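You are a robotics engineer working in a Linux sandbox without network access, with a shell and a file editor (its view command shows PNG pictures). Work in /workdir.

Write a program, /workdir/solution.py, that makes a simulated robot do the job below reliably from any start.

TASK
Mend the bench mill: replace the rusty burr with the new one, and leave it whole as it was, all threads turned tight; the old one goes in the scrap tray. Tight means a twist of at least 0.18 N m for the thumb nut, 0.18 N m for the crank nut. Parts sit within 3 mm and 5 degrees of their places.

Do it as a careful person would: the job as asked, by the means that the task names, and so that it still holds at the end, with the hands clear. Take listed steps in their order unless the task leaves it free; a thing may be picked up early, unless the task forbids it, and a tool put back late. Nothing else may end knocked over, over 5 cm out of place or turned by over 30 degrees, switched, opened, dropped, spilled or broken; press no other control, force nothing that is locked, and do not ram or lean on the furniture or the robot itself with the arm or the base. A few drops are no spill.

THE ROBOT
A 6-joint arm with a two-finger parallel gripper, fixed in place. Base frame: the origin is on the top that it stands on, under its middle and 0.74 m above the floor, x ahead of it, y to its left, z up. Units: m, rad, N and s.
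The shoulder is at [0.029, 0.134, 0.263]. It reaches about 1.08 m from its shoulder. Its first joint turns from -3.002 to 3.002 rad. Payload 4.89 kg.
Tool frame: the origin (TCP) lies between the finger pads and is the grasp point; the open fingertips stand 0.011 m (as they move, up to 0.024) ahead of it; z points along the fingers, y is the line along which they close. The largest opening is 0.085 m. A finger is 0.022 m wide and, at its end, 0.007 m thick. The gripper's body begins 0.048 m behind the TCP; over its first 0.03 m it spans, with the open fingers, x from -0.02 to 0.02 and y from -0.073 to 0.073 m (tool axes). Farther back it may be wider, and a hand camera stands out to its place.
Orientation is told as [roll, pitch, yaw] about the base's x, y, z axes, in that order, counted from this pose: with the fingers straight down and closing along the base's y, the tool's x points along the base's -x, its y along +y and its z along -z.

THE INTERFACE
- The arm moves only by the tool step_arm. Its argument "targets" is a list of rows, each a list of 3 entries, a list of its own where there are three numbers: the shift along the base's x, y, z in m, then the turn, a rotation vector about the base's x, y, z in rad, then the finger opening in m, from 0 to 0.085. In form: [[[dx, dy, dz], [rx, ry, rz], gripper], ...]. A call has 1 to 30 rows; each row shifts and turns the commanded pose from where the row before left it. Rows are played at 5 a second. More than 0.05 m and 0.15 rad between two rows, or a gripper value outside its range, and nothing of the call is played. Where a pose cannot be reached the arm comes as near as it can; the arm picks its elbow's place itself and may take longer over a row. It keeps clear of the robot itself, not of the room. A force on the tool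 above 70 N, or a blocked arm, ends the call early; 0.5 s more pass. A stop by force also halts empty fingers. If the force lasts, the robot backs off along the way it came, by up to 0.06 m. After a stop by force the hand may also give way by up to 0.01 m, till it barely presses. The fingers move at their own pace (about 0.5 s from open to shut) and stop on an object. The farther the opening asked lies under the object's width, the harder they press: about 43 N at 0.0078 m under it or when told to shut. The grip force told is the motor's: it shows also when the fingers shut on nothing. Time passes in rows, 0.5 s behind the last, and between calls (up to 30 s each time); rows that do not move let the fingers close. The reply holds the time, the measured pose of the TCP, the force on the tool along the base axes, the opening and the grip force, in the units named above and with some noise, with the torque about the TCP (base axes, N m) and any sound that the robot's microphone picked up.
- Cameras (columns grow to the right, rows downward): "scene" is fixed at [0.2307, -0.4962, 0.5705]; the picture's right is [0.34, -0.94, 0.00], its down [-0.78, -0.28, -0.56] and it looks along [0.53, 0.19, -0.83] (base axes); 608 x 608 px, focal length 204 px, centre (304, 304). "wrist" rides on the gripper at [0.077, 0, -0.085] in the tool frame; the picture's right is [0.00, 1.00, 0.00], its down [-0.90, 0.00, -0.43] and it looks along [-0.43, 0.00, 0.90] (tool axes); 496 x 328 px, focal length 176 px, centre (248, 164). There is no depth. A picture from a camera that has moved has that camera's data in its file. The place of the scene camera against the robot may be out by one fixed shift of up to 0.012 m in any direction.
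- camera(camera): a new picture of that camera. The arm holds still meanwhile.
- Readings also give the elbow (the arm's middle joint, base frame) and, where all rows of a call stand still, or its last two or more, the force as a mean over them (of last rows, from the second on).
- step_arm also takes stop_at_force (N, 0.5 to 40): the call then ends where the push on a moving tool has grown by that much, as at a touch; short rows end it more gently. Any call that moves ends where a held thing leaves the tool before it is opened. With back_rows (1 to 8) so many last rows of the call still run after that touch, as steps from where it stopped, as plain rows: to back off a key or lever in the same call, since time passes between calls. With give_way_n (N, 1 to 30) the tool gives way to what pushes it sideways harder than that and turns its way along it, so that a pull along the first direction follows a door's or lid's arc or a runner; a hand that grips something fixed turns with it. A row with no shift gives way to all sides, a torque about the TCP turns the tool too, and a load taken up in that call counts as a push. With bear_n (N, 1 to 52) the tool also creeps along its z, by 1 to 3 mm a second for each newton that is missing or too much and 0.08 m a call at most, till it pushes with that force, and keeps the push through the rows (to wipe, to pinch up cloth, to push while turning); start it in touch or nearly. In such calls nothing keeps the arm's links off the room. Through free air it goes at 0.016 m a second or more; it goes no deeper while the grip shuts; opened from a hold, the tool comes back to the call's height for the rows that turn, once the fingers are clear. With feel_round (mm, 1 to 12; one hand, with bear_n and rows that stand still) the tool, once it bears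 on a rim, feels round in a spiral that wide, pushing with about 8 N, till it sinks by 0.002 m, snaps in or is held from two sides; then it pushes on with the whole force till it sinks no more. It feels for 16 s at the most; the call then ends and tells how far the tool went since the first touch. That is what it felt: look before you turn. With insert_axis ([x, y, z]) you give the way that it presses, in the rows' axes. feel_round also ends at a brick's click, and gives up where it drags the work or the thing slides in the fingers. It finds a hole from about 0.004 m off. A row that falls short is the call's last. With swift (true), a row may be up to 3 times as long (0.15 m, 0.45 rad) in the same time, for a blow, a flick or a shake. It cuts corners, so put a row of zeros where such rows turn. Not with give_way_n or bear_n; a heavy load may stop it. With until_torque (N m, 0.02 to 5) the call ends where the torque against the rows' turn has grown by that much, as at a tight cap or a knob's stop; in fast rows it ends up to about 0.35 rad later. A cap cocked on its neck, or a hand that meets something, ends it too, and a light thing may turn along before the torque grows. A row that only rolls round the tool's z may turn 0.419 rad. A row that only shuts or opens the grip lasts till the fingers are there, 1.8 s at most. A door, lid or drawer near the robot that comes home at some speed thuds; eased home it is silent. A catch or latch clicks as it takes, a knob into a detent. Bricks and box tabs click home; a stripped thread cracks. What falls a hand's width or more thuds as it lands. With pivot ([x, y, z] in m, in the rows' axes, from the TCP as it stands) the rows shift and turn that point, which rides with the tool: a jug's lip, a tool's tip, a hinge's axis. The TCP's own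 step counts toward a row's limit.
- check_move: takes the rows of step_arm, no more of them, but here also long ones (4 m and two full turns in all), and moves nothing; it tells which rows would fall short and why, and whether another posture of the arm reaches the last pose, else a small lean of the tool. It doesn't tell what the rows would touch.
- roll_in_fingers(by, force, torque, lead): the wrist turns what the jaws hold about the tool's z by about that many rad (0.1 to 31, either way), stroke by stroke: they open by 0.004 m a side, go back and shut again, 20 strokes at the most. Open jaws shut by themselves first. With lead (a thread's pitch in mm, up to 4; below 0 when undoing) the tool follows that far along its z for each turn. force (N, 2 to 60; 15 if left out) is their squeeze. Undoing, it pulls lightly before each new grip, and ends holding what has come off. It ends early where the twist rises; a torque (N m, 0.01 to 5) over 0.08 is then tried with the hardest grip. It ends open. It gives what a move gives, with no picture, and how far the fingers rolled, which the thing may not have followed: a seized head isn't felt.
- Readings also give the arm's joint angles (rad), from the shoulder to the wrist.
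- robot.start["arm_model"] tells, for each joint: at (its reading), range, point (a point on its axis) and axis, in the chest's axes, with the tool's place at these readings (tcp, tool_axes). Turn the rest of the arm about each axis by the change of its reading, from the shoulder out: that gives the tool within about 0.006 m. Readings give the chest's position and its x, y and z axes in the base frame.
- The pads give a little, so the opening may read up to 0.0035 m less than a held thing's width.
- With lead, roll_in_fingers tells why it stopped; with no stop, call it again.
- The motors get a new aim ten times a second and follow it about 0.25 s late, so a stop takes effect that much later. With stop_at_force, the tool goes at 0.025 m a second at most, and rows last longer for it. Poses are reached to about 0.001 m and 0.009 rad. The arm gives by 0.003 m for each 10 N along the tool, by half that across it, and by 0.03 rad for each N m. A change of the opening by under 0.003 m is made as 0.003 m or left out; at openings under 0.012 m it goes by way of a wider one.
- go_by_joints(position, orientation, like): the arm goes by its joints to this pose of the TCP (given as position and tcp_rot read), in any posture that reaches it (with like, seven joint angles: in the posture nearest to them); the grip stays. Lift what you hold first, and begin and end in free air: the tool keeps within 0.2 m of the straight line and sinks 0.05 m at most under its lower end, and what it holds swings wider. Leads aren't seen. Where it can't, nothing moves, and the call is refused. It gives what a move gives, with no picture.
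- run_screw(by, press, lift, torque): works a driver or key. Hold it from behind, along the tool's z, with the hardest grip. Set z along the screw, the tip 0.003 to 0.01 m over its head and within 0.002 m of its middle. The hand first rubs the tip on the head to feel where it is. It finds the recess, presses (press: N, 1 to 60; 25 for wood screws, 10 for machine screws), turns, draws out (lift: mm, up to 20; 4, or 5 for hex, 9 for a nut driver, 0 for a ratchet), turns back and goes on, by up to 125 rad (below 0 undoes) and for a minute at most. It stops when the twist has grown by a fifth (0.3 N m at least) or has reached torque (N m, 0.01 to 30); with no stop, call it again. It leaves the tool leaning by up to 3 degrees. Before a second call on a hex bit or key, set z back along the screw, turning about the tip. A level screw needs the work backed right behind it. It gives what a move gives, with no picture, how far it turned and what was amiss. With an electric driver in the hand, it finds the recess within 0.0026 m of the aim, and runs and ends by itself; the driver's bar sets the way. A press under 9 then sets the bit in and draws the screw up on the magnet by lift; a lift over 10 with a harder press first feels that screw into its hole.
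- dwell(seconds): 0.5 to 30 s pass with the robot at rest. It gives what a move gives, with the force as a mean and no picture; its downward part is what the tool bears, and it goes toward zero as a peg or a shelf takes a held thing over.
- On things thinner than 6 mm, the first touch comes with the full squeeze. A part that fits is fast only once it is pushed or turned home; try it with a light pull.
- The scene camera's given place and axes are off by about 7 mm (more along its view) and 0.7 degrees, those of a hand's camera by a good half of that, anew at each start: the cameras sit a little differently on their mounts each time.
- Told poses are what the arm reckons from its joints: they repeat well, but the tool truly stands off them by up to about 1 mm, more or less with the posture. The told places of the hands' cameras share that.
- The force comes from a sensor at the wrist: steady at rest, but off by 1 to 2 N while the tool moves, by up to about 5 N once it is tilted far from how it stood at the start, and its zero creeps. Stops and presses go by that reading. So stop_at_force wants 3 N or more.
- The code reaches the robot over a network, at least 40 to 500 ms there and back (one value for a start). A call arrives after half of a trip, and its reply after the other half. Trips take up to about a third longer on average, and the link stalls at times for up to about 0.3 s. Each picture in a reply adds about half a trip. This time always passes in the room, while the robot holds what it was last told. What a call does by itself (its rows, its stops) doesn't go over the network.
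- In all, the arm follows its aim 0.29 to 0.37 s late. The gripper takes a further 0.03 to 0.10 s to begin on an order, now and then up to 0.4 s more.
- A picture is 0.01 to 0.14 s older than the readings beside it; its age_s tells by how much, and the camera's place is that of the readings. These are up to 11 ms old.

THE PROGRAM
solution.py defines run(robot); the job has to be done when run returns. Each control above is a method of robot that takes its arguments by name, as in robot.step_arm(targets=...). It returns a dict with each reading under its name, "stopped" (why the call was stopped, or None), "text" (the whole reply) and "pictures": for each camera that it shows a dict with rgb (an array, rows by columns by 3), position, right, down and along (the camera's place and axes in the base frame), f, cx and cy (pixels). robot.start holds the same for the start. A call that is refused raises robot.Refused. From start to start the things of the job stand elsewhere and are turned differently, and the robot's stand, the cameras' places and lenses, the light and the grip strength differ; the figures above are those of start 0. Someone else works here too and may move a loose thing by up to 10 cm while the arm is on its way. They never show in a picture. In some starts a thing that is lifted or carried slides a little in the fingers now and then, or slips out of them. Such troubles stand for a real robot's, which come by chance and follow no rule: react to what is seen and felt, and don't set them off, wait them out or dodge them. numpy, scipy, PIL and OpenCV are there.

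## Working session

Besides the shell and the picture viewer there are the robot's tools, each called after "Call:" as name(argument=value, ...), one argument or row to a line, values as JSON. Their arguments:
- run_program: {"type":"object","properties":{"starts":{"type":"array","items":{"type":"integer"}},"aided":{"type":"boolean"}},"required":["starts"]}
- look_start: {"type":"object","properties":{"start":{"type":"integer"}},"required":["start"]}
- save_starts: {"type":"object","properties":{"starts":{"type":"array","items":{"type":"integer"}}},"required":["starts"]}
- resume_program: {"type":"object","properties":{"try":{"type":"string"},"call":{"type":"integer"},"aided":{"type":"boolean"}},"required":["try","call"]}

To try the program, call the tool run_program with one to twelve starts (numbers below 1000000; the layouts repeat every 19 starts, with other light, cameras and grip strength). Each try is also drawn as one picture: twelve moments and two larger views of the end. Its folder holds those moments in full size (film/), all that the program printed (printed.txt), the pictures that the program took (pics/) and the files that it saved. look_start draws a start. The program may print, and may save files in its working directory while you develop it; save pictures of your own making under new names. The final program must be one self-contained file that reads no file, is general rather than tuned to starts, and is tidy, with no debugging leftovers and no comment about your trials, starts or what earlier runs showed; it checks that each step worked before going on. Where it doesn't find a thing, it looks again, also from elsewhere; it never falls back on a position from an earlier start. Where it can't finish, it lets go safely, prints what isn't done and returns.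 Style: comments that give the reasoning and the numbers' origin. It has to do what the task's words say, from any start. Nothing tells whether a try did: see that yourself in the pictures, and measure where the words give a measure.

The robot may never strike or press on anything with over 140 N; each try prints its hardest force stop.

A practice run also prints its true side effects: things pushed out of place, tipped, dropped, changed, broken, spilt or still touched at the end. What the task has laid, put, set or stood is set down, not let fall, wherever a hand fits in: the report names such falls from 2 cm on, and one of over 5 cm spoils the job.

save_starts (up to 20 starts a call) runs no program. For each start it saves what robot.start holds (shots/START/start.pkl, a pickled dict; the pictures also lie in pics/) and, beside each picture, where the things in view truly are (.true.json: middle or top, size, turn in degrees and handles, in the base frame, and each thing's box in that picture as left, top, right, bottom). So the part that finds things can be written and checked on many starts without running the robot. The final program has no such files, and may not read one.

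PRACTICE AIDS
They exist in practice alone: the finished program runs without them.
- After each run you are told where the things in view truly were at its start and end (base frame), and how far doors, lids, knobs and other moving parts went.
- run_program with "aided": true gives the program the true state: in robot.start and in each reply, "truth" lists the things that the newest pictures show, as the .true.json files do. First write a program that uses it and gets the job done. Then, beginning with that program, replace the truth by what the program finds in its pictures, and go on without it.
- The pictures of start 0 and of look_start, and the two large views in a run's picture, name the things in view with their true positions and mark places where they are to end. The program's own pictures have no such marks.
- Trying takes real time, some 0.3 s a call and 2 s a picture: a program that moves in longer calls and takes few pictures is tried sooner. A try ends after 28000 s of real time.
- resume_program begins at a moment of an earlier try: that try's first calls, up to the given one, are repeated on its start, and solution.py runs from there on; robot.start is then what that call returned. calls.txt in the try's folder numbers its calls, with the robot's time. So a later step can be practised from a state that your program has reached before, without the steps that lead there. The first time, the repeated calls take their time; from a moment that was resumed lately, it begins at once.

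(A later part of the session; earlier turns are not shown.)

```bash
cd /workdir; ls; ls runs | tail -5; wc -l sol/* solution.py; cat dev/build.sh; cat sol/10_head* sol/20_vision*
```

```text
__pycache__
dev
pics
runs
shots
sol
sol_v1
solution.py
start0
025_start106
026_start100
026_start101
027_start100
027_start101
    46 sol/10_head.py
   235 sol/20_vision.py
   174 sol/25_models.py
   119 sol/30_arm.py
   810 sol/40_job.py
  1434 solution.py
  2818 total
#!/bin/bash
cd /workdir; cat sol/[0-8]*.py > solution.py; [ "$1" = final ] || cat dev/trace.py >> solution.py; python3 -m py_compile solution.py && wc -l solution.py
"""Mend the bench mill: take it apart, swap the burr, and build it up again.

Lengths are in m, angles in rad, forces in N. A pose on the table is (x, y, yaw).
The mill's own axes are u along its length and v along the crank.
"""
import cv2
import numpy as np
from scipy import ndimage
from scipy.spatial.transform import Rotation

UP = np.array([0.0, 0.0, 1.0])
STILL = np.zeros(3)


class Trouble(Exception):
    """A step did not work out."""


def heading(angle):
    return np.array([np.cos(angle), np.sin(angle)])


def wrap(angle, period=2 * np.pi):
    return (angle + period / 2) % period - period / 2


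def placed(points, pose):
    """Points of a thing's own frame, with the thing at this pose."""
    points = np.array(points, float)
    c, s = heading(pose[2])
    points[..., :2] = points[..., :2] @ [[c, s], [-s, c]] + pose[:2]
    return points


def ramp(value, low, high):
    return np.clip((value - low) / (high - low), 0, 1).astype(np.float32)


def circle(radius, z, u=0.0, v=0.0, count=16):
    angle = np.arange(count) * 2 * np.pi / count
    return np.column_stack([u + radius * np.cos(angle), v + radius * np.sin(angle), np.full(count, z)])


def lattice(xs, ys, zs):
    return np.stack(np.meshgrid(xs, ys, zs, indexing="ij"), -1).reshape(-1, 3).astype(float)


# ---------------------------------------------------------------- pictures

class View:
    """A picture, its camera, and maps of what its colours mean."""

    def __init__(self, picture, origin, axes, mount, covers):
        self.origin, self.axes = origin, axes
        self.focal = picture["f"]
        self.middle = np.array([picture["cx"], picture["cy"]]) - 0.5
        self.mount = mount      # the error of the camera's seat (shift, turn), shared by all views
        self.image = cv2.GaussianBlur(np.asarray(picture["rgb"], np.float32), (0, 0), 0.7)
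        self.hidden = np.zeros(self.image.shape[:2], np.uint8)
        for body in covers:
            paint(self.hidden, self.project(body), 4)
        self.maps = colour_maps(self.image, self.hidden == 0)

    def camera(self, mount=None):
        mount = self.mount if mount is None else mount
        return self.origin + self.axes @ mount[:3], self.axes @ Rotation.from_rotvec(mount[3:]).as_matrix()

    def project(self, points, mount=None):
        origin, axes = self.camera(mount)
        local = (points - origin) @ axes
        return self.middle + self.focal * local[..., :2] / np.maximum(local[..., 2:], 1e-3)

    def sample(self, layer, pixels, outside=0.0):
        pixels = np.clip(pixels, -9, 9999).astype(np.float32)
        return cv2.remap(layer, pixels[..., 0], pixels[..., 1], cv2.INTER_LINEAR, borderValue=outside)

    def plan(self, name, xs, ys, z):
        """A colour map as seen from straight above, true for things at height z."""
        points = lattice(xs, ys, [z]).reshape(len(xs), len(ys), 3)
        layer = self.sample(self.maps[name.removeprefix("not ")], self.project(points))
        return 1 - layer if name.startswith("not ") else layer


def paint(mask, pixels, margin):
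    hull = cv2.convexHull(np.clip(pixels, -3000, 3000).round().astype(np.int32))
    cv2.fillConvexPoly(mask, hull, 1)
    cv2.polylines(mask, [hull], True, 1, 2 * margin)


def colour_maps(image, clear):
    """Colours are taken as log ratios against the green table top, the largest thing in view.

    That cancels exposure and colour cast. The limits lie midway between the materials.
    """
    logs = np.log(image + 4)
    red, green, blue = np.moveaxis(logs, -1, 0)
    likely = clear & (green > red - 0.07) & (green > blue + 0.08) & (green > np.log(80))
    if likely.sum() > 200:
        logs = logs - np.median(logs[likely], axis=0)
    red, green, blue = np.moveaxis(logs, -1, 0)
    light, warm, yellow = logs.mean(-1), red - green, green - blue
    greenness = 0.35 * yellow - 0.65 * warm
    # The top has soft shadows but no sharp edges, so edges fence it off from pale things.
    slope = np.hypot(*np.gradient(cv2.GaussianBlur(light, (0, 0), 0.8)))
    top = clear & (greenness > -0.052) & (yellow > -0.13) & (yellow < 0.22) & (light > -1.3)
    labels, count = ndimage.label(ndimage.binary_opening(top & (slope < 0.045)))
    sizes = np.bincount(labels.ravel(), minlength=2)[1:]
    table = ndimage.binary_dilation(labels == 1 + sizes.argmax(), mask=top).astype(np.float32)
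    # Bare steel is grey against the table right beside it, which is greener in the shade.
    nearby = cv2.GaussianBlur(greenness * table, (0, 0), 10) / (cv2.GaussianBlur(table, (0, 0), 10) + 1e-3)
    grey = ramp(nearby - greenness, 0.015, 0.055)
    white = ramp(-greenness, 0.02, 0.04) * ramp(light, -0.7, -0.4) * ramp(-abs(warm), -0.25, -0.18)
    # Where polished metal mirrors a lamp, its colour is washed out.
    glare = (1 - table) * ramp(image[..., :2].min(-1), 225, 245) * ramp(light, 0.05, 0.12)
    plain = (1 - table) * ramp(-abs(warm - 0.06), -0.2, -0.14) * ramp(-abs(yellow + 0.1), -0.25, -0.15)
    maps = {
        "table": table,
        "grey": grey,
        "green": 1 - grey,
        "white": white,
        "clean table": table * (1 - white),
        "pale": plain * ramp(light, -0.6, -0.25),
        "dark": plain * ramp(-light, 0.05, 0.35),
        "blue": ramp(-yellow, 0.15, 0.28) * ramp(-warm, -0.04, 0.04),
        "copper": ramp(warm, 0.08, 0.18) * ramp(yellow, -0.03, 0.1),
        "red": ramp(warm, 0.3, 0.45) * ramp(-yellow, -0.22, -0.1),
        "brass": np.maximum(ramp(yellow, 0.15, 0.3) * ramp(-warm, -0.6, -0.45), glare),
    }
    return {name: layer * clear for name, layer in maps.items()}


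# ---------------------------------------------------------------- finding and measuring

def search(view, marks, centre, reach, yaws, step, count=3):
    """The poses near a place where the picture best shows a thing's coloured marks.

    Each group of marks scores the share that has its colour; all groups have to fit.
    """
    pad = int(max(np.hypot(*points[:, :2].T).max() for _, points in marks) / step) + 2
    size = 2 * int(reach / step) + 1
    ticks = (np.arange(size + 2 * pad) - size // 2 - pad) * step
    layers = [view.plan(name, centre[0] + ticks, centre[1] + ticks, points[:, 2].mean()) for name, points in marks]
    best, best_yaw = np.zeros((size, size), np.float32), np.zeros((size, size))
    for yaw in yaws:
        score = np.ones_like(best)
        for layer, (_, points) in zip(layers, marks):
            cells = np.round(placed(points, (0, 0, yaw))[:, :2] / step).astype(int) + pad
            score *= sum(layer[i:i + size, j:j + size] for i, j in cells) / len(cells)
        best_yaw[score > best] = yaw
        best = np.maximum(best, score)
    found, apart = [], int(0.02 / step)
    smooth = cv2.GaussianBlur(best, (0, 0), 1)
    for _ in range(count):
        i, j = np.unravel_index(smooth.argmax(), smooth.shape)
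        pose = np.array([centre[0] + ticks[i + pad], centre[1] + ticks[j + pad], best_yaw[i, j]])
        found.append((best[i, j] ** (1 / len(marks)), pose))
        smooth[max(i - apart, 0):i + apart + 1, max(j - apart, 0):j + apart + 1] = -1
    return found


def search_all(views, marks, centre, yaws):
    """The best score and pose that any of these pictures gives on the whole table."""
    return max((search(view, marks, centre, 0.6, yaws, 0.005, 1)[0] for view in views), key=lambda found: found[0])


class Solid:
    """A prism from `foot` to `rim`. The `edge` to measure is its "outline", "top" rim, "flank", a "hole" or None."""

    def __init__(self, rim, foot, normals, edge, axis=UP):
        self.rim, self.foot, self.normals, self.edge, self.axis = rim, foot, normals, edge, axis
        self.corners = np.vstack([rim, foot])
        self.top = self.corners[:, 2].max()

    def moved(self, shift, turn=Rotation.identity(), measured=True):
        return Solid(turn.apply(self.rim) + shift, turn.apply(self.foot) + shift, turn.apply(self.normals),
                     self.edge if measured else None, turn.apply(self.axis))

    def covers(self, point):
        return np.all(np.sum((point[:2] - self.rim[:, :2]) * self.normals[:, :2], 1) <= 0)


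def disc(radius, bottom, top, edge=None, u=0.0, v=0.0):
    count = max(24, int(radius * 2000))
    return Solid(circle(radius, top, u, v, count), circle(radius, bottom, u, v, count), circle(1, 0, count=count), edge)


def block(half_u, half_v, bottom, top, edge=None, v=0.0):
    outline, normals = [], []
    for normal in ([1, 0, 0], [-1, 0, 0], [0, 1, 0], [0, -1, 0]):
        along = np.abs(normal)[[1, 0, 2]] * [half_u, half_v, 0]
        for share in np.linspace(-0.98, 0.98, int(along.sum() / 0.002)):
            outline.append(np.multiply(normal, [half_u, half_v, 0]) + share * along + [0, v, 0])
            normals.append(normal)
    return Solid(outline + top * UP, outline + bottom * UP, np.array(normals, float), edge)


def visible_edges(view, solids, pose):
    """Edge points of a model (solids listed from its top down) that this view shows."""
    covered = view.hidden.copy()
    eye, axis = view.camera()[0], placed(solids[0].axis, (0, 0, pose[2]))
    sight = eye - placed(solids[0].rim[0], pose)
    end_on = sight @ axis / np.linalg.norm(sight)
    order = 1 if end_on > 0 else -1     # a tipped thing may show its underside
    # A hole shows only from its end; a flank has its own part behind it unless it is seen from the side.
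    plain = {"outline": True, "top": True, "hole": abs(end_on) > 0.45, "flank": abs(end_on) < 0.7}
    for index, solid in list(enumerate(solids))[::order]:
        if plain.get(solid.edge):
            near, far = (solid.rim, solid.foot)[::order]
            normals = placed(solid.normals, (0, 0, pose[2]))
            facing = (np.sum((eye - placed(near, pose)) * normals, 1) > 0) & (solid.edge in ("outline", "flank"))
            model = np.where(facing[:, None], far, near)
            points = placed(model, pose)
            pixels = view.project(points)
            shown = view.sample(covered.astype(np.float32), pixels[None], 1.0)[0] == 0
            shown &= np.all((pixels > 5) & (pixels < 2 * view.middle - 5), axis=1)
            along = view.project(points + 1e-4 * np.cross(axis, normals)) - pixels
            across = along[:, ::-1] * [1, -1] / (np.linalg.norm(along, axis=1, keepdims=True) + 1e-9)
            across *= np.sign(np.sum(across * (view.project(points + 1e-4 * normals) - pixels), 1))[:, None]
            if shown.any():
                yield index, model[shown], pixels[shown], across[shown]
        if solid.edge != "hole":
            paint(covered, view.project(placed(solid.corners, pose)), 2)


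def nearest_edges(view, pixels, across, reach):
    """Where, within `reach` px across the model's edge, the colour changes most, and how much."""
    steps = np.arange(-reach - 1, reach + 1.01, 0.5)
    profile = view.sample(view.image, pixels[:, None] + steps[:, None] * across[:, None])
    change = np.linalg.norm(profile[:, 2:] - profile[:, :-2], axis=2)
    steps = steps[2:-2]
    before, here, after = change[:, :-2], change[:, 1:-1], change[:, 2:]
    peaks = here * (here >= before) * (here >= after)
    pick = np.arange(len(pixels)), np.argmax(np.sqrt(peaks) * np.exp(-0.5 * (steps / reach) ** 2), axis=1)
    bend = np.minimum(before[pick] - 2 * here[pick] + after[pick], -1e-6)
    offset = steps[pick[1]] + np.clip(0.25 * (before[pick] - after[pick]) / bend, -0.25, 0.25)
    return pixels + offset[:, None] * across, ramp(peaks[pick], 4, 20)


def fit(views, solids, pose, reaches=(5, 3, 2, 1.5), calibrate=False):
    """Lay a model's edges on the pictures' edges. Gives the pose and the share that agrees.

    Blur moves an edge toward its dark or light side, so each solid may swell by a part of a pixel.
    With `calibrate`, views from all round also give the error of the camera's seat.
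    """
    mount = views[0].mount
    state = np.concatenate([pose, mount, np.zeros(len(solids))])
    # How far each unknown may be off beforehand; the seat's figures are those stated for the camera.
    seat = [0.004] * 3 + [0.007] * 3 if calibrate else [1e-7] * 6
    spread = np.array([0.05, 0.05, 0.3] + seat + [0.3] * len(solids))
    prior = state.copy()
    for reach in reaches:
        matches = [(view, index, points, across, *nearest_edges(view, pixels, across, reach))
                   for view in views for index, points, pixels, across in visible_edges(view, solids, state[:3])]
        if sum(len(match[2]) for match in matches) < 12:
            return np.array(pose), 0.0
        strength = np.concatenate([match[5] for match in matches])

        def misses(x):
            return np.concatenate([np.sum((view.project(placed(points, x), x[3:9]) - seen) * across, 1) + x[9 + index]
                                   for view, index, points, across, seen, _ in matches])

        miss = misses(state)
        slopes = np.column_stack([(misses(state + nudge) - miss) * 1e3 for nudge in np.diag(spread * 1e-3)])
        change = np.zeros(len(state))
        for scale in np.geomspace(reach, reach / 4, 5):
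            weight = strength / (1 + ((miss + slopes @ change) / scale) ** 2) ** 2
            change = -np.linalg.solve(slopes.T * weight @ slopes + np.eye(len(state)),
                                      slopes.T * weight @ miss + (state - prior) / spread)
        state += change * spread
        if calibrate:
            mount[:] = state[3:9]
    return state[:3], float(np.mean((abs(misses(state)) < 0.8) & (strength > 0.1)))


def best_fit(views, solids, guesses, reaches):
    """A fit can settle on the wrong edges, so it is started from several guesses."""
    return max((fit(views, solids, guess, reaches) for guess in guesses), key=lambda found: found[1])


def around(pose, radius):
    return pose + np.vstack([np.zeros(3), circle(radius, 0, count=6)])
```

```bash
cd /workdir; cat sol/25_models* sol/30_arm*
```

```text
# ---------------------------------------------------------------- the things
# Sizes are those of the mill's parts, as measured with the calibrated hand camera.

WIDE = 0.085            # the largest opening
TIP = 0.0237            # from the TCP to the ends of fingers shut on a nut
STUD = 0.072            # the two studs stand this far along u from the spindle
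KNOB = 0.085            # and the crank's knob this far along v

BODY = [block(0.0897, 0.0537, 0.068, 0.076, "top"), block(0.1037, 0.0655, 0.0, 0.01, "outline")]
POSTS = [disc(0.006, 0.076, 0.178)] + [disc(0.006, 0.076, 0.116, u=u) for u in (-STUD, STUD)]

# Each part stands on z = 0 with its axis at u = v = 0.
THUMB_NUT, CRANK_NUT = ([disc(bore, 0.016, 0.016, "hole"), disc(0.0125, 0.0057, 0.016, "outline"),
                         disc(0.0075, 0.0, 0.0057, "flank"), disc(bore, 0.0, 0.0, "hole")] for bore in (0.003, 0.004))
CRANK = [disc(0.012, 0.008, 0.037, v=KNOB), disc(0.004, 0.012, 0.012, "hole"), disc(0.011, 0.0, 0.012, "outline"),
         block(0.0068, 0.042, 0.0, 0.006, "outline", v=0.045)]
HOPPER = [disc(0.01, 0.036, 0.05), block(0.034, 0.004, 0.036, 0.042), disc(0.0345, 0.042, 0.042, "hole"),
          disc(0.0383, 0.03, 0.042), block(0.088, 0.0298, 0.0, 0.006, "outline")]
TRAY = block(0.067, 0.052, 0.0, 0.004)      # its floor
CUP = disc(0.033, 0.0, 0.04)
BURR = [disc(0.02, 0.022, 0.022, "hole"), disc(0.0249, 0.0, 0.022, "top")]

# Marks are (colour, points); a search looks for all of them together.
DECK_MARKS = [("pale", lattice(np.linspace(-0.08, 0.08, 5), [-0.046, 0.046], [0.076]))]
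BARE_MARKS = [("table", np.vstack([lattice([-0.13, 0.13], [-0.04, 0, 0.04], [0]),
                                   lattice([-0.07, 0, 0.07], [-0.09, 0.09], [0])]))]
HOPPER_MARKS = [("copper", circle(0.03, 0.04)), ("dark", lattice([-0.08, -0.05, 0.05, 0.08], [-0.02, 0.02], [0.006]))]
CRANK_MARKS = [("blue", lattice([0], np.arange(0.025, 0.07, 0.005), [0.006])),
               ("copper", circle(0.004, 0.032, v=KNOB, count=4))]
BURR_MARKS = [("grey", circle(0.0222, 0.022, count=24)), ("green", circle(0.011, 0.022, count=8)),
              ("green", circle(0.033, 0.022)), ("table", circle(0.045, 0.01))]
RUST_MARKS = [("copper", circle(0.0222, 0.022, count=24)), ("table", circle(0.045, 0.01))]
CUP_MARKS = [("white", np.vstack([circle(0.024, 0.038), circle(0.012, 0.038, count=8)])),
             ("clean table", circle(0.046, 0.038))]
TRAY_MARKS = [("red", lattice(np.linspace(-0.062, 0.062, 6), np.linspace(-0.047, 0.047, 5), [0.018]))]
TRAY_FLOOR = lattice(np.linspace(-0.05, 0.05, 35), np.linspace(-0.035, 0.035, 25), [0.012])
TRAY_YAWS = np.radians(np.arange(0, 180, 10))


def nut_marks(colour):
    return [(colour, circle(0.008, 0.012, count=8)), ("not " + colour, circle(0.022, 0.01))]


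def raised(solids, z):
    return [solid.moved(z * UP) for solid in solids]


class Part:
    """A part of the mill. It is on the "mill", in the "hand", on the "table", in the "tray" or "lost"."""

    def __init__(self, name, solids, marks, seat, width, above, facing=None, lean=0.0, stroke=None, start=None,
                 tilts=(), handle=None):
        self.name = name
        self.upright = solids, marks, lean      # lean: of the hand that grips it
        self.facing = facing                    # the tool's yaw against its own; None if it is round
        self.tilts = np.radians([0, *tilts])    # the ways in which it can come to rest, tipped about v
        self.handle = handle                    # the point to grip it by when it lies tipped
        self.seat = np.array(seat, float)       # its foot's place in the mill's frame
        self.width = width                      # across the jaws
        self.open = min(width + 0.015, WIDE)
        self.above = above                      # the TCP's height over its foot when gripped
        # A leaning hand's TCP stands off, so that the pads' ends meet a low part; a high one they meet sooner.
        self.aside = 0.011 if above < 0.03 else 0.003
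        self.stroke = stroke                    # a nut: how far the hand has room to turn it at a time
        self.start = start                      # a nut: its foot's height where the thread begins
        self.where = "mill"
        self.pose = None                        # where it lies, or was last seen
        self.turn = 0.0                         # the tool's yaw against its own in the present grip
        self.blocked = []                       # tool yaws at which the fingers met something beside it
        self.mill = None                        # the mill's pose as measured from over the seat
        self.home = None                        # its pose in that frame, as the gripping hand saw it
        self.lie(0.0)

    def lie(self, tilt):
        """Model the part as tipped so far. Its origin is then on the floor under its handle."""
        self.tilt, (self.solids, self.marks, self.lean) = tilt, self.upright
        # The jaws may read 3.5 mm under a held thing's width, and may catch a tipped nut end to end.
        self.least = 0.012 if tilt else self.width - 0.004
        self.shut = self.least - 0.006          # well under its width, for the full squeeze
        if tilt:
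            turn = Rotation.from_rotvec([0, tilt, 0])
            handle = turn.apply(self.handle)
            shift = -np.append(handle[:2], min(turn.apply(solid.corners)[:, 2].min() for solid in self.solids))
            self.solids, self.handle_height = [solid.moved(shift, turn) for solid in self.solids], handle[2] + shift[2]
            if self.facing is not None:         # a nut's marks are those of a blob, which suits any tilt
                self.marks = [(colour, turn.apply(points) + shift) for colour, points in self.marks]

    @property
    def on_side(self):
        return 0 < abs(self.tilt) < 3


def hand_shape(opening):
    """Convex pieces of the hand in the tool frame: two fingers, palm, side box, camera, wrist."""
    # The fingers swing forward as they shut.
    tip = np.interp(opening, [0.026, 0.05, 0.076, 0.085], [TIP, 0.0208, 0.0142, 0.0107])
    half = opening / 2
    fingers = [np.vstack([lattice([-0.012, 0.012], [half, half + 0.009], [tip, tip - 0.02]),
                          lattice([-0.02, 0.02], [half - 0.004, half + 0.014, half + 0.032], [tip - 0.05]),
                          lattice([-0.02, 0.02], [0.01, 0.04, 0.07], [-0.08])]) * [1, side, 1] for side in (-1, 1)]
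    return fingers + [lattice([-0.02, 0.025], [-0.04, 0, 0.04], [-0.048, -0.08]),
                      lattice([-0.055, -0.035], [-0.025, 0, 0.025], [-0.083, -0.12]),
                      lattice([0.05, 0.075, 0.1], [-0.025, 0, 0.025], [-0.083, -0.115]),
                      np.vstack([circle(0.04 if z > -0.17 else 0.062, z) for z in np.arange(-0.09, -0.3, -0.03)])]


def attitude(yaw, lean):
    """The tool's turn from fingers-down: leaning its body toward `yaw`, the camera uppermost."""
    return Rotation.from_euler("xyz", [0, lean, yaw])


def from_tool(points, position, turn):
    return turn.apply(points * [-1, 1, -1]) + position


class Bench:
    """Where the table top is bare, and how high things on it may stand.

    Space through which any picture shows the top is empty; all else counts as filled.
    """
    CELL = 0.01

    def __init__(self, views, centre):
        ticks, levels = np.arange(-0.7, 0.7, self.CELL), np.arange(0, 0.3, 0.015)
        self.corner = centre + ticks[0]
        space = lattice(centre[0] + ticks, centre[1] + ticks, levels).reshape(len(ticks), -1, 3)
        empty = np.zeros(space.shape[:2], bool)
        for view in views:
            pixels = view.project(space)
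            empty |= view.sample(view.maps["table"], pixels) > 0.9
            empty |= (view.sample(view.maps["red"], pixels) > 0.9) & (space[..., 2] > 0.025)    # over the tray
        empty = empty.reshape(len(ticks), len(ticks), -1)
        self.places = space.reshape(len(ticks), len(ticks), -1, 3)[:, :, 0, :2]
        self.bare = empty[..., 0]
        self.inside = np.zeros(self.bare.shape, np.uint8)
        paint(self.inside, cv2.boxPoints(cv2.minAreaRect(cv2.findNonZero(self.bare.astype(np.uint8)))), 1)
        self.to_edge = ndimage.distance_transform_edt(self.inside) * self.CELL
        self.fixed = np.where(empty.any(2), levels[empty.argmax(2)], 0.3) * ndimage.binary_erosion(self.inside, iterations=2)

    def cells(self, points):
        index = np.round((points[..., :2] - self.corner) / self.CELL).astype(int)
        return tuple(np.moveaxis(np.clip(index, 0, len(self.bare) - 1), -1, 0))

    def is_open(self, place):
        """Whether a place is on the table and not under something tall."""
        return self.inside[self.cells(place)] and self.fixed[self.cells(place)] < 0.05

    def overhung(self, places):
        """How far places lie within 0.14 m of something tall, which may lean out beyond its mapped heights."""
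        return np.maximum(0.14 - ndimage.distance_transform_edt(self.fixed < 0.1)[self.cells(places)] * self.CELL, 0)

    def footprint(self, solid, pose, margin):
        mask = np.zeros(self.bare.shape, np.uint8)
        paint(mask, ((placed(solid.corners, pose)[:, :2] - self.corner) / self.CELL)[:, ::-1], 0)
        return ndimage.distance_transform_edt(mask == 0) <= margin / self.CELL

    def forget(self, solid, pose):
        """Take a known thing, and the fringe that it hid, out of the fixed heights."""
        self.fixed[self.footprint(solid, pose, 0.025)] = 0

    def note(self, solid, pose):
        """Add a thing that the pictures do not outline against the top."""
        self.fixed = np.maximum(self.fixed, self.footprint(solid, pose, 0) * solid.top)

    def heights(self, things, margin):
        """The fixed heights with these (solids, pose) added, all widened by a margin."""
        heights = self.fixed.copy()
        for solids, pose in things:
            for solid in solids:
                heights = np.maximum(heights, self.footprint(solid, pose, 0) * solid.top)
        radius = int(round(margin / self.CELL))
        return cv2.dilate(heights, cv2.getStructuringElement(cv2.MORPH_ELLIPSE, (2 * radius + 1,) * 2))


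# ---------------------------------------------------------------- the arm

WRIST = 0.242           # from the TCP back to the wrist's cross joint, by the arm model
CRUISE = 0.31           # the TCP passes over everything on the table at this height


class Arm:
    """Rows shift the commanded pose, so that is tracked here; a stop sets it to the measured one."""

    def __init__(self, robot):
        self.robot, self.now = robot, robot.start
        self.grip = min(WIDE, self.now["width"])
        self.pivot = np.array(self.now["arm_model"]["point"][0][:2])
        # The camera is rigid on the hand. Placing it by the TCP's reading keeps sight and touch in one frame.
        picture = self.now["pictures"]["wrist"]
        axes = Rotation.from_matrix(np.array([picture["right"], picture["down"], picture["along"]]).T)
        self.eye = self.rotation.inv().apply(picture["position"] - self.position), self.rotation.inv() * axes
        self.mount = np.zeros(6)
        self.resync()

    position = property(lambda self: np.array(self.now["position"], float))
    rotation = property(lambda self: Rotation.from_euler("xyz", self.now["tcp_rot"]))
    force = property(lambda self: np.array(self.now["contact_force"], float))
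    twist = property(lambda self: self.now["moment"][2])
    width = property(lambda self: self.now["width"])

    def resync(self):
        self.aim, self.turn = self.position, self.rotation
        joints, (_, self.lean, yaw) = self.now["joint angles"], self.now["tcp_rot"]
        wound = joints[0] - joints[-1]      # tells how many times round the yaw is
        self.yaw = wound + wrap(yaw - wound)

    def swing(self, place, yaw=0.0, lean=0.0):
        """The first joint's angle for a tool pose; the wrist runs 0.134 to the left of that joint."""
        x, y = np.moveaxis(place[..., :2] + WRIST * np.sin(lean) * heading(yaw) - self.pivot, -1, 0)
        return np.arctan2(y, x) - np.arcsin(0.134 / np.maximum(np.hypot(x, y), 0.134))

    def wrist_underside(self, position, yaw, lean):
        """Points under the two wrist joints, which lie 0.1 nearer the base and come low as the tool leans."""
        back, left = attitude(yaw, lean).apply(UP), np.append(heading(self.swing(position, yaw, lean) + np.pi / 2), 0)
        inward = np.cross(back, left)
        joint = position + WRIST * back + 0.1 * inward / np.linalg.norm(inward)
        return np.vstack([joint - shift * left + circle(0.06, -0.06) for shift in (0, 0.067, 0.134)])

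    def wound(self, yaw, place, period=2 * np.pi):
        """Of the yaws that serve alike, the one nearest the middle of the last joint's range."""
        middle = self.swing(place)
        return middle + wrap(yaw - middle, period)

    def play(self, rows, **options):
        """Play rows of (shift, turn, opening). True if a touch or the like ended them early."""
        steps = np.array([np.concatenate(row[:2]) for row in rows])
        # The robot rounds each row to 0.1 mm; rounding the running sum keeps that from adding up.
        steps = np.diff(np.cumsum(steps, 0).round(4), axis=0, prepend=0).round(4)
        targets = [[step[:3].tolist(), step[3:].tolist(), round(float(row[2]), 4)] for step, row in zip(steps, rows)]
        for first in range(0, len(targets), 30):
            batch = targets[first:first + 30]
            self.now = self.robot.step_arm(targets=batch, **options)
            self.grip = batch[-1][2]
            if self.now["stopped"] or "bear_n" in options:
                self.resync()
                return bool(self.now["stopped"])
            for shift, turn, _ in batch:
                self.aim, self.turn = self.aim + shift, Rotation.from_rotvec(turn) * self.turn
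                self.yaw += turn[2]
        return False

    def line(self, start, end, pace, spin=0.135):
        """Rows from one (position, yaw, lean) to another, within a row's limits of 0.05 m and 0.15 rad."""
        shift = end[0] - start[0]
        count = int(np.ceil(max(np.linalg.norm(shift) / pace, np.hypot(end[1] - start[1], end[2] - start[2]) / spin, 1)))
        turns = [attitude(*angles) for angles in np.linspace(start[1:], end[1:], count + 1)]
        return [(shift / count, (after * before.inv()).as_rotvec(), self.grip) for before, after in zip(turns, turns[1:])]

    def move(self, *stations, pace=0.045, **options):
        """Go through (position, yaw, lean) stations in straight lines."""
        here = (self.aim, self.yaw, self.lean)
        rows = []
        for station in stations:
            rows += self.line(here, station, pace)
            here = station
        # A stop leaves the commanded pose a little askew; the first row takes that out.
        askew = attitude(self.yaw, self.lean) * self.turn.inv()
        rows[0] = (rows[0][0], (Rotation.from_rotvec(rows[0][1]) * askew).as_rotvec(), self.grip)
        if askew.magnitude() > 0.012:
            rows[:1] = [(rows[0][0] / 2, rows[0][1] / 2, self.grip)] * 2
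        if self.play(rows, **options):
            return True
        self.yaw, self.lean = here[1:]
        return False

    def to_height(self, z, **options):
        return self.move((np.append(self.aim[:2], z), self.yaw, self.lean), **options)

    def feel_to(self, z, force=4):
        """Go up or down until something pushes back. True if it did."""
        return self.to_height(z, pace=0.003, stop_at_force=force)

    def roll(self, angle, grip, pace=0.4):
        """Rows that only roll the upright tool; such rows may turn 0.419 rad."""
        count = int(np.ceil(abs(angle) / pace))
        return [(STILL, UP * angle / count, grip) for _ in range(count)]

    def jaws(self, opening):
        self.play([(STILL, STILL, opening)])

    def reaches(self, position, yaw, lean):
        """Whether the arm gets there, by way of a point high above, without meeting itself."""
        above = np.append(position[:2], max(min(self.aim[2], CRUISE), position[2]))
        rows = self.line((self.aim, self.yaw, self.lean), (above, yaw, lean), 1.0, 1.0) + [(position - above, STILL, self.grip)]
        return "would fall short" not in self.robot.check_move(targets=[[a.tolist(), b.tolist(), c] for a, b, c in rows])

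    def look(self):
        """A picture from the hand, with the hand itself masked out."""
        hand = [from_tool(piece, self.position, self.rotation) for piece in hand_shape(self.width)[:3]]
        return View(self.robot.camera(camera="wrist")["pictures"]["wrist"], self.position + self.rotation.apply(self.eye[0]),
                    (self.rotation * self.eye[1]).as_matrix(), self.mount, hand)
```

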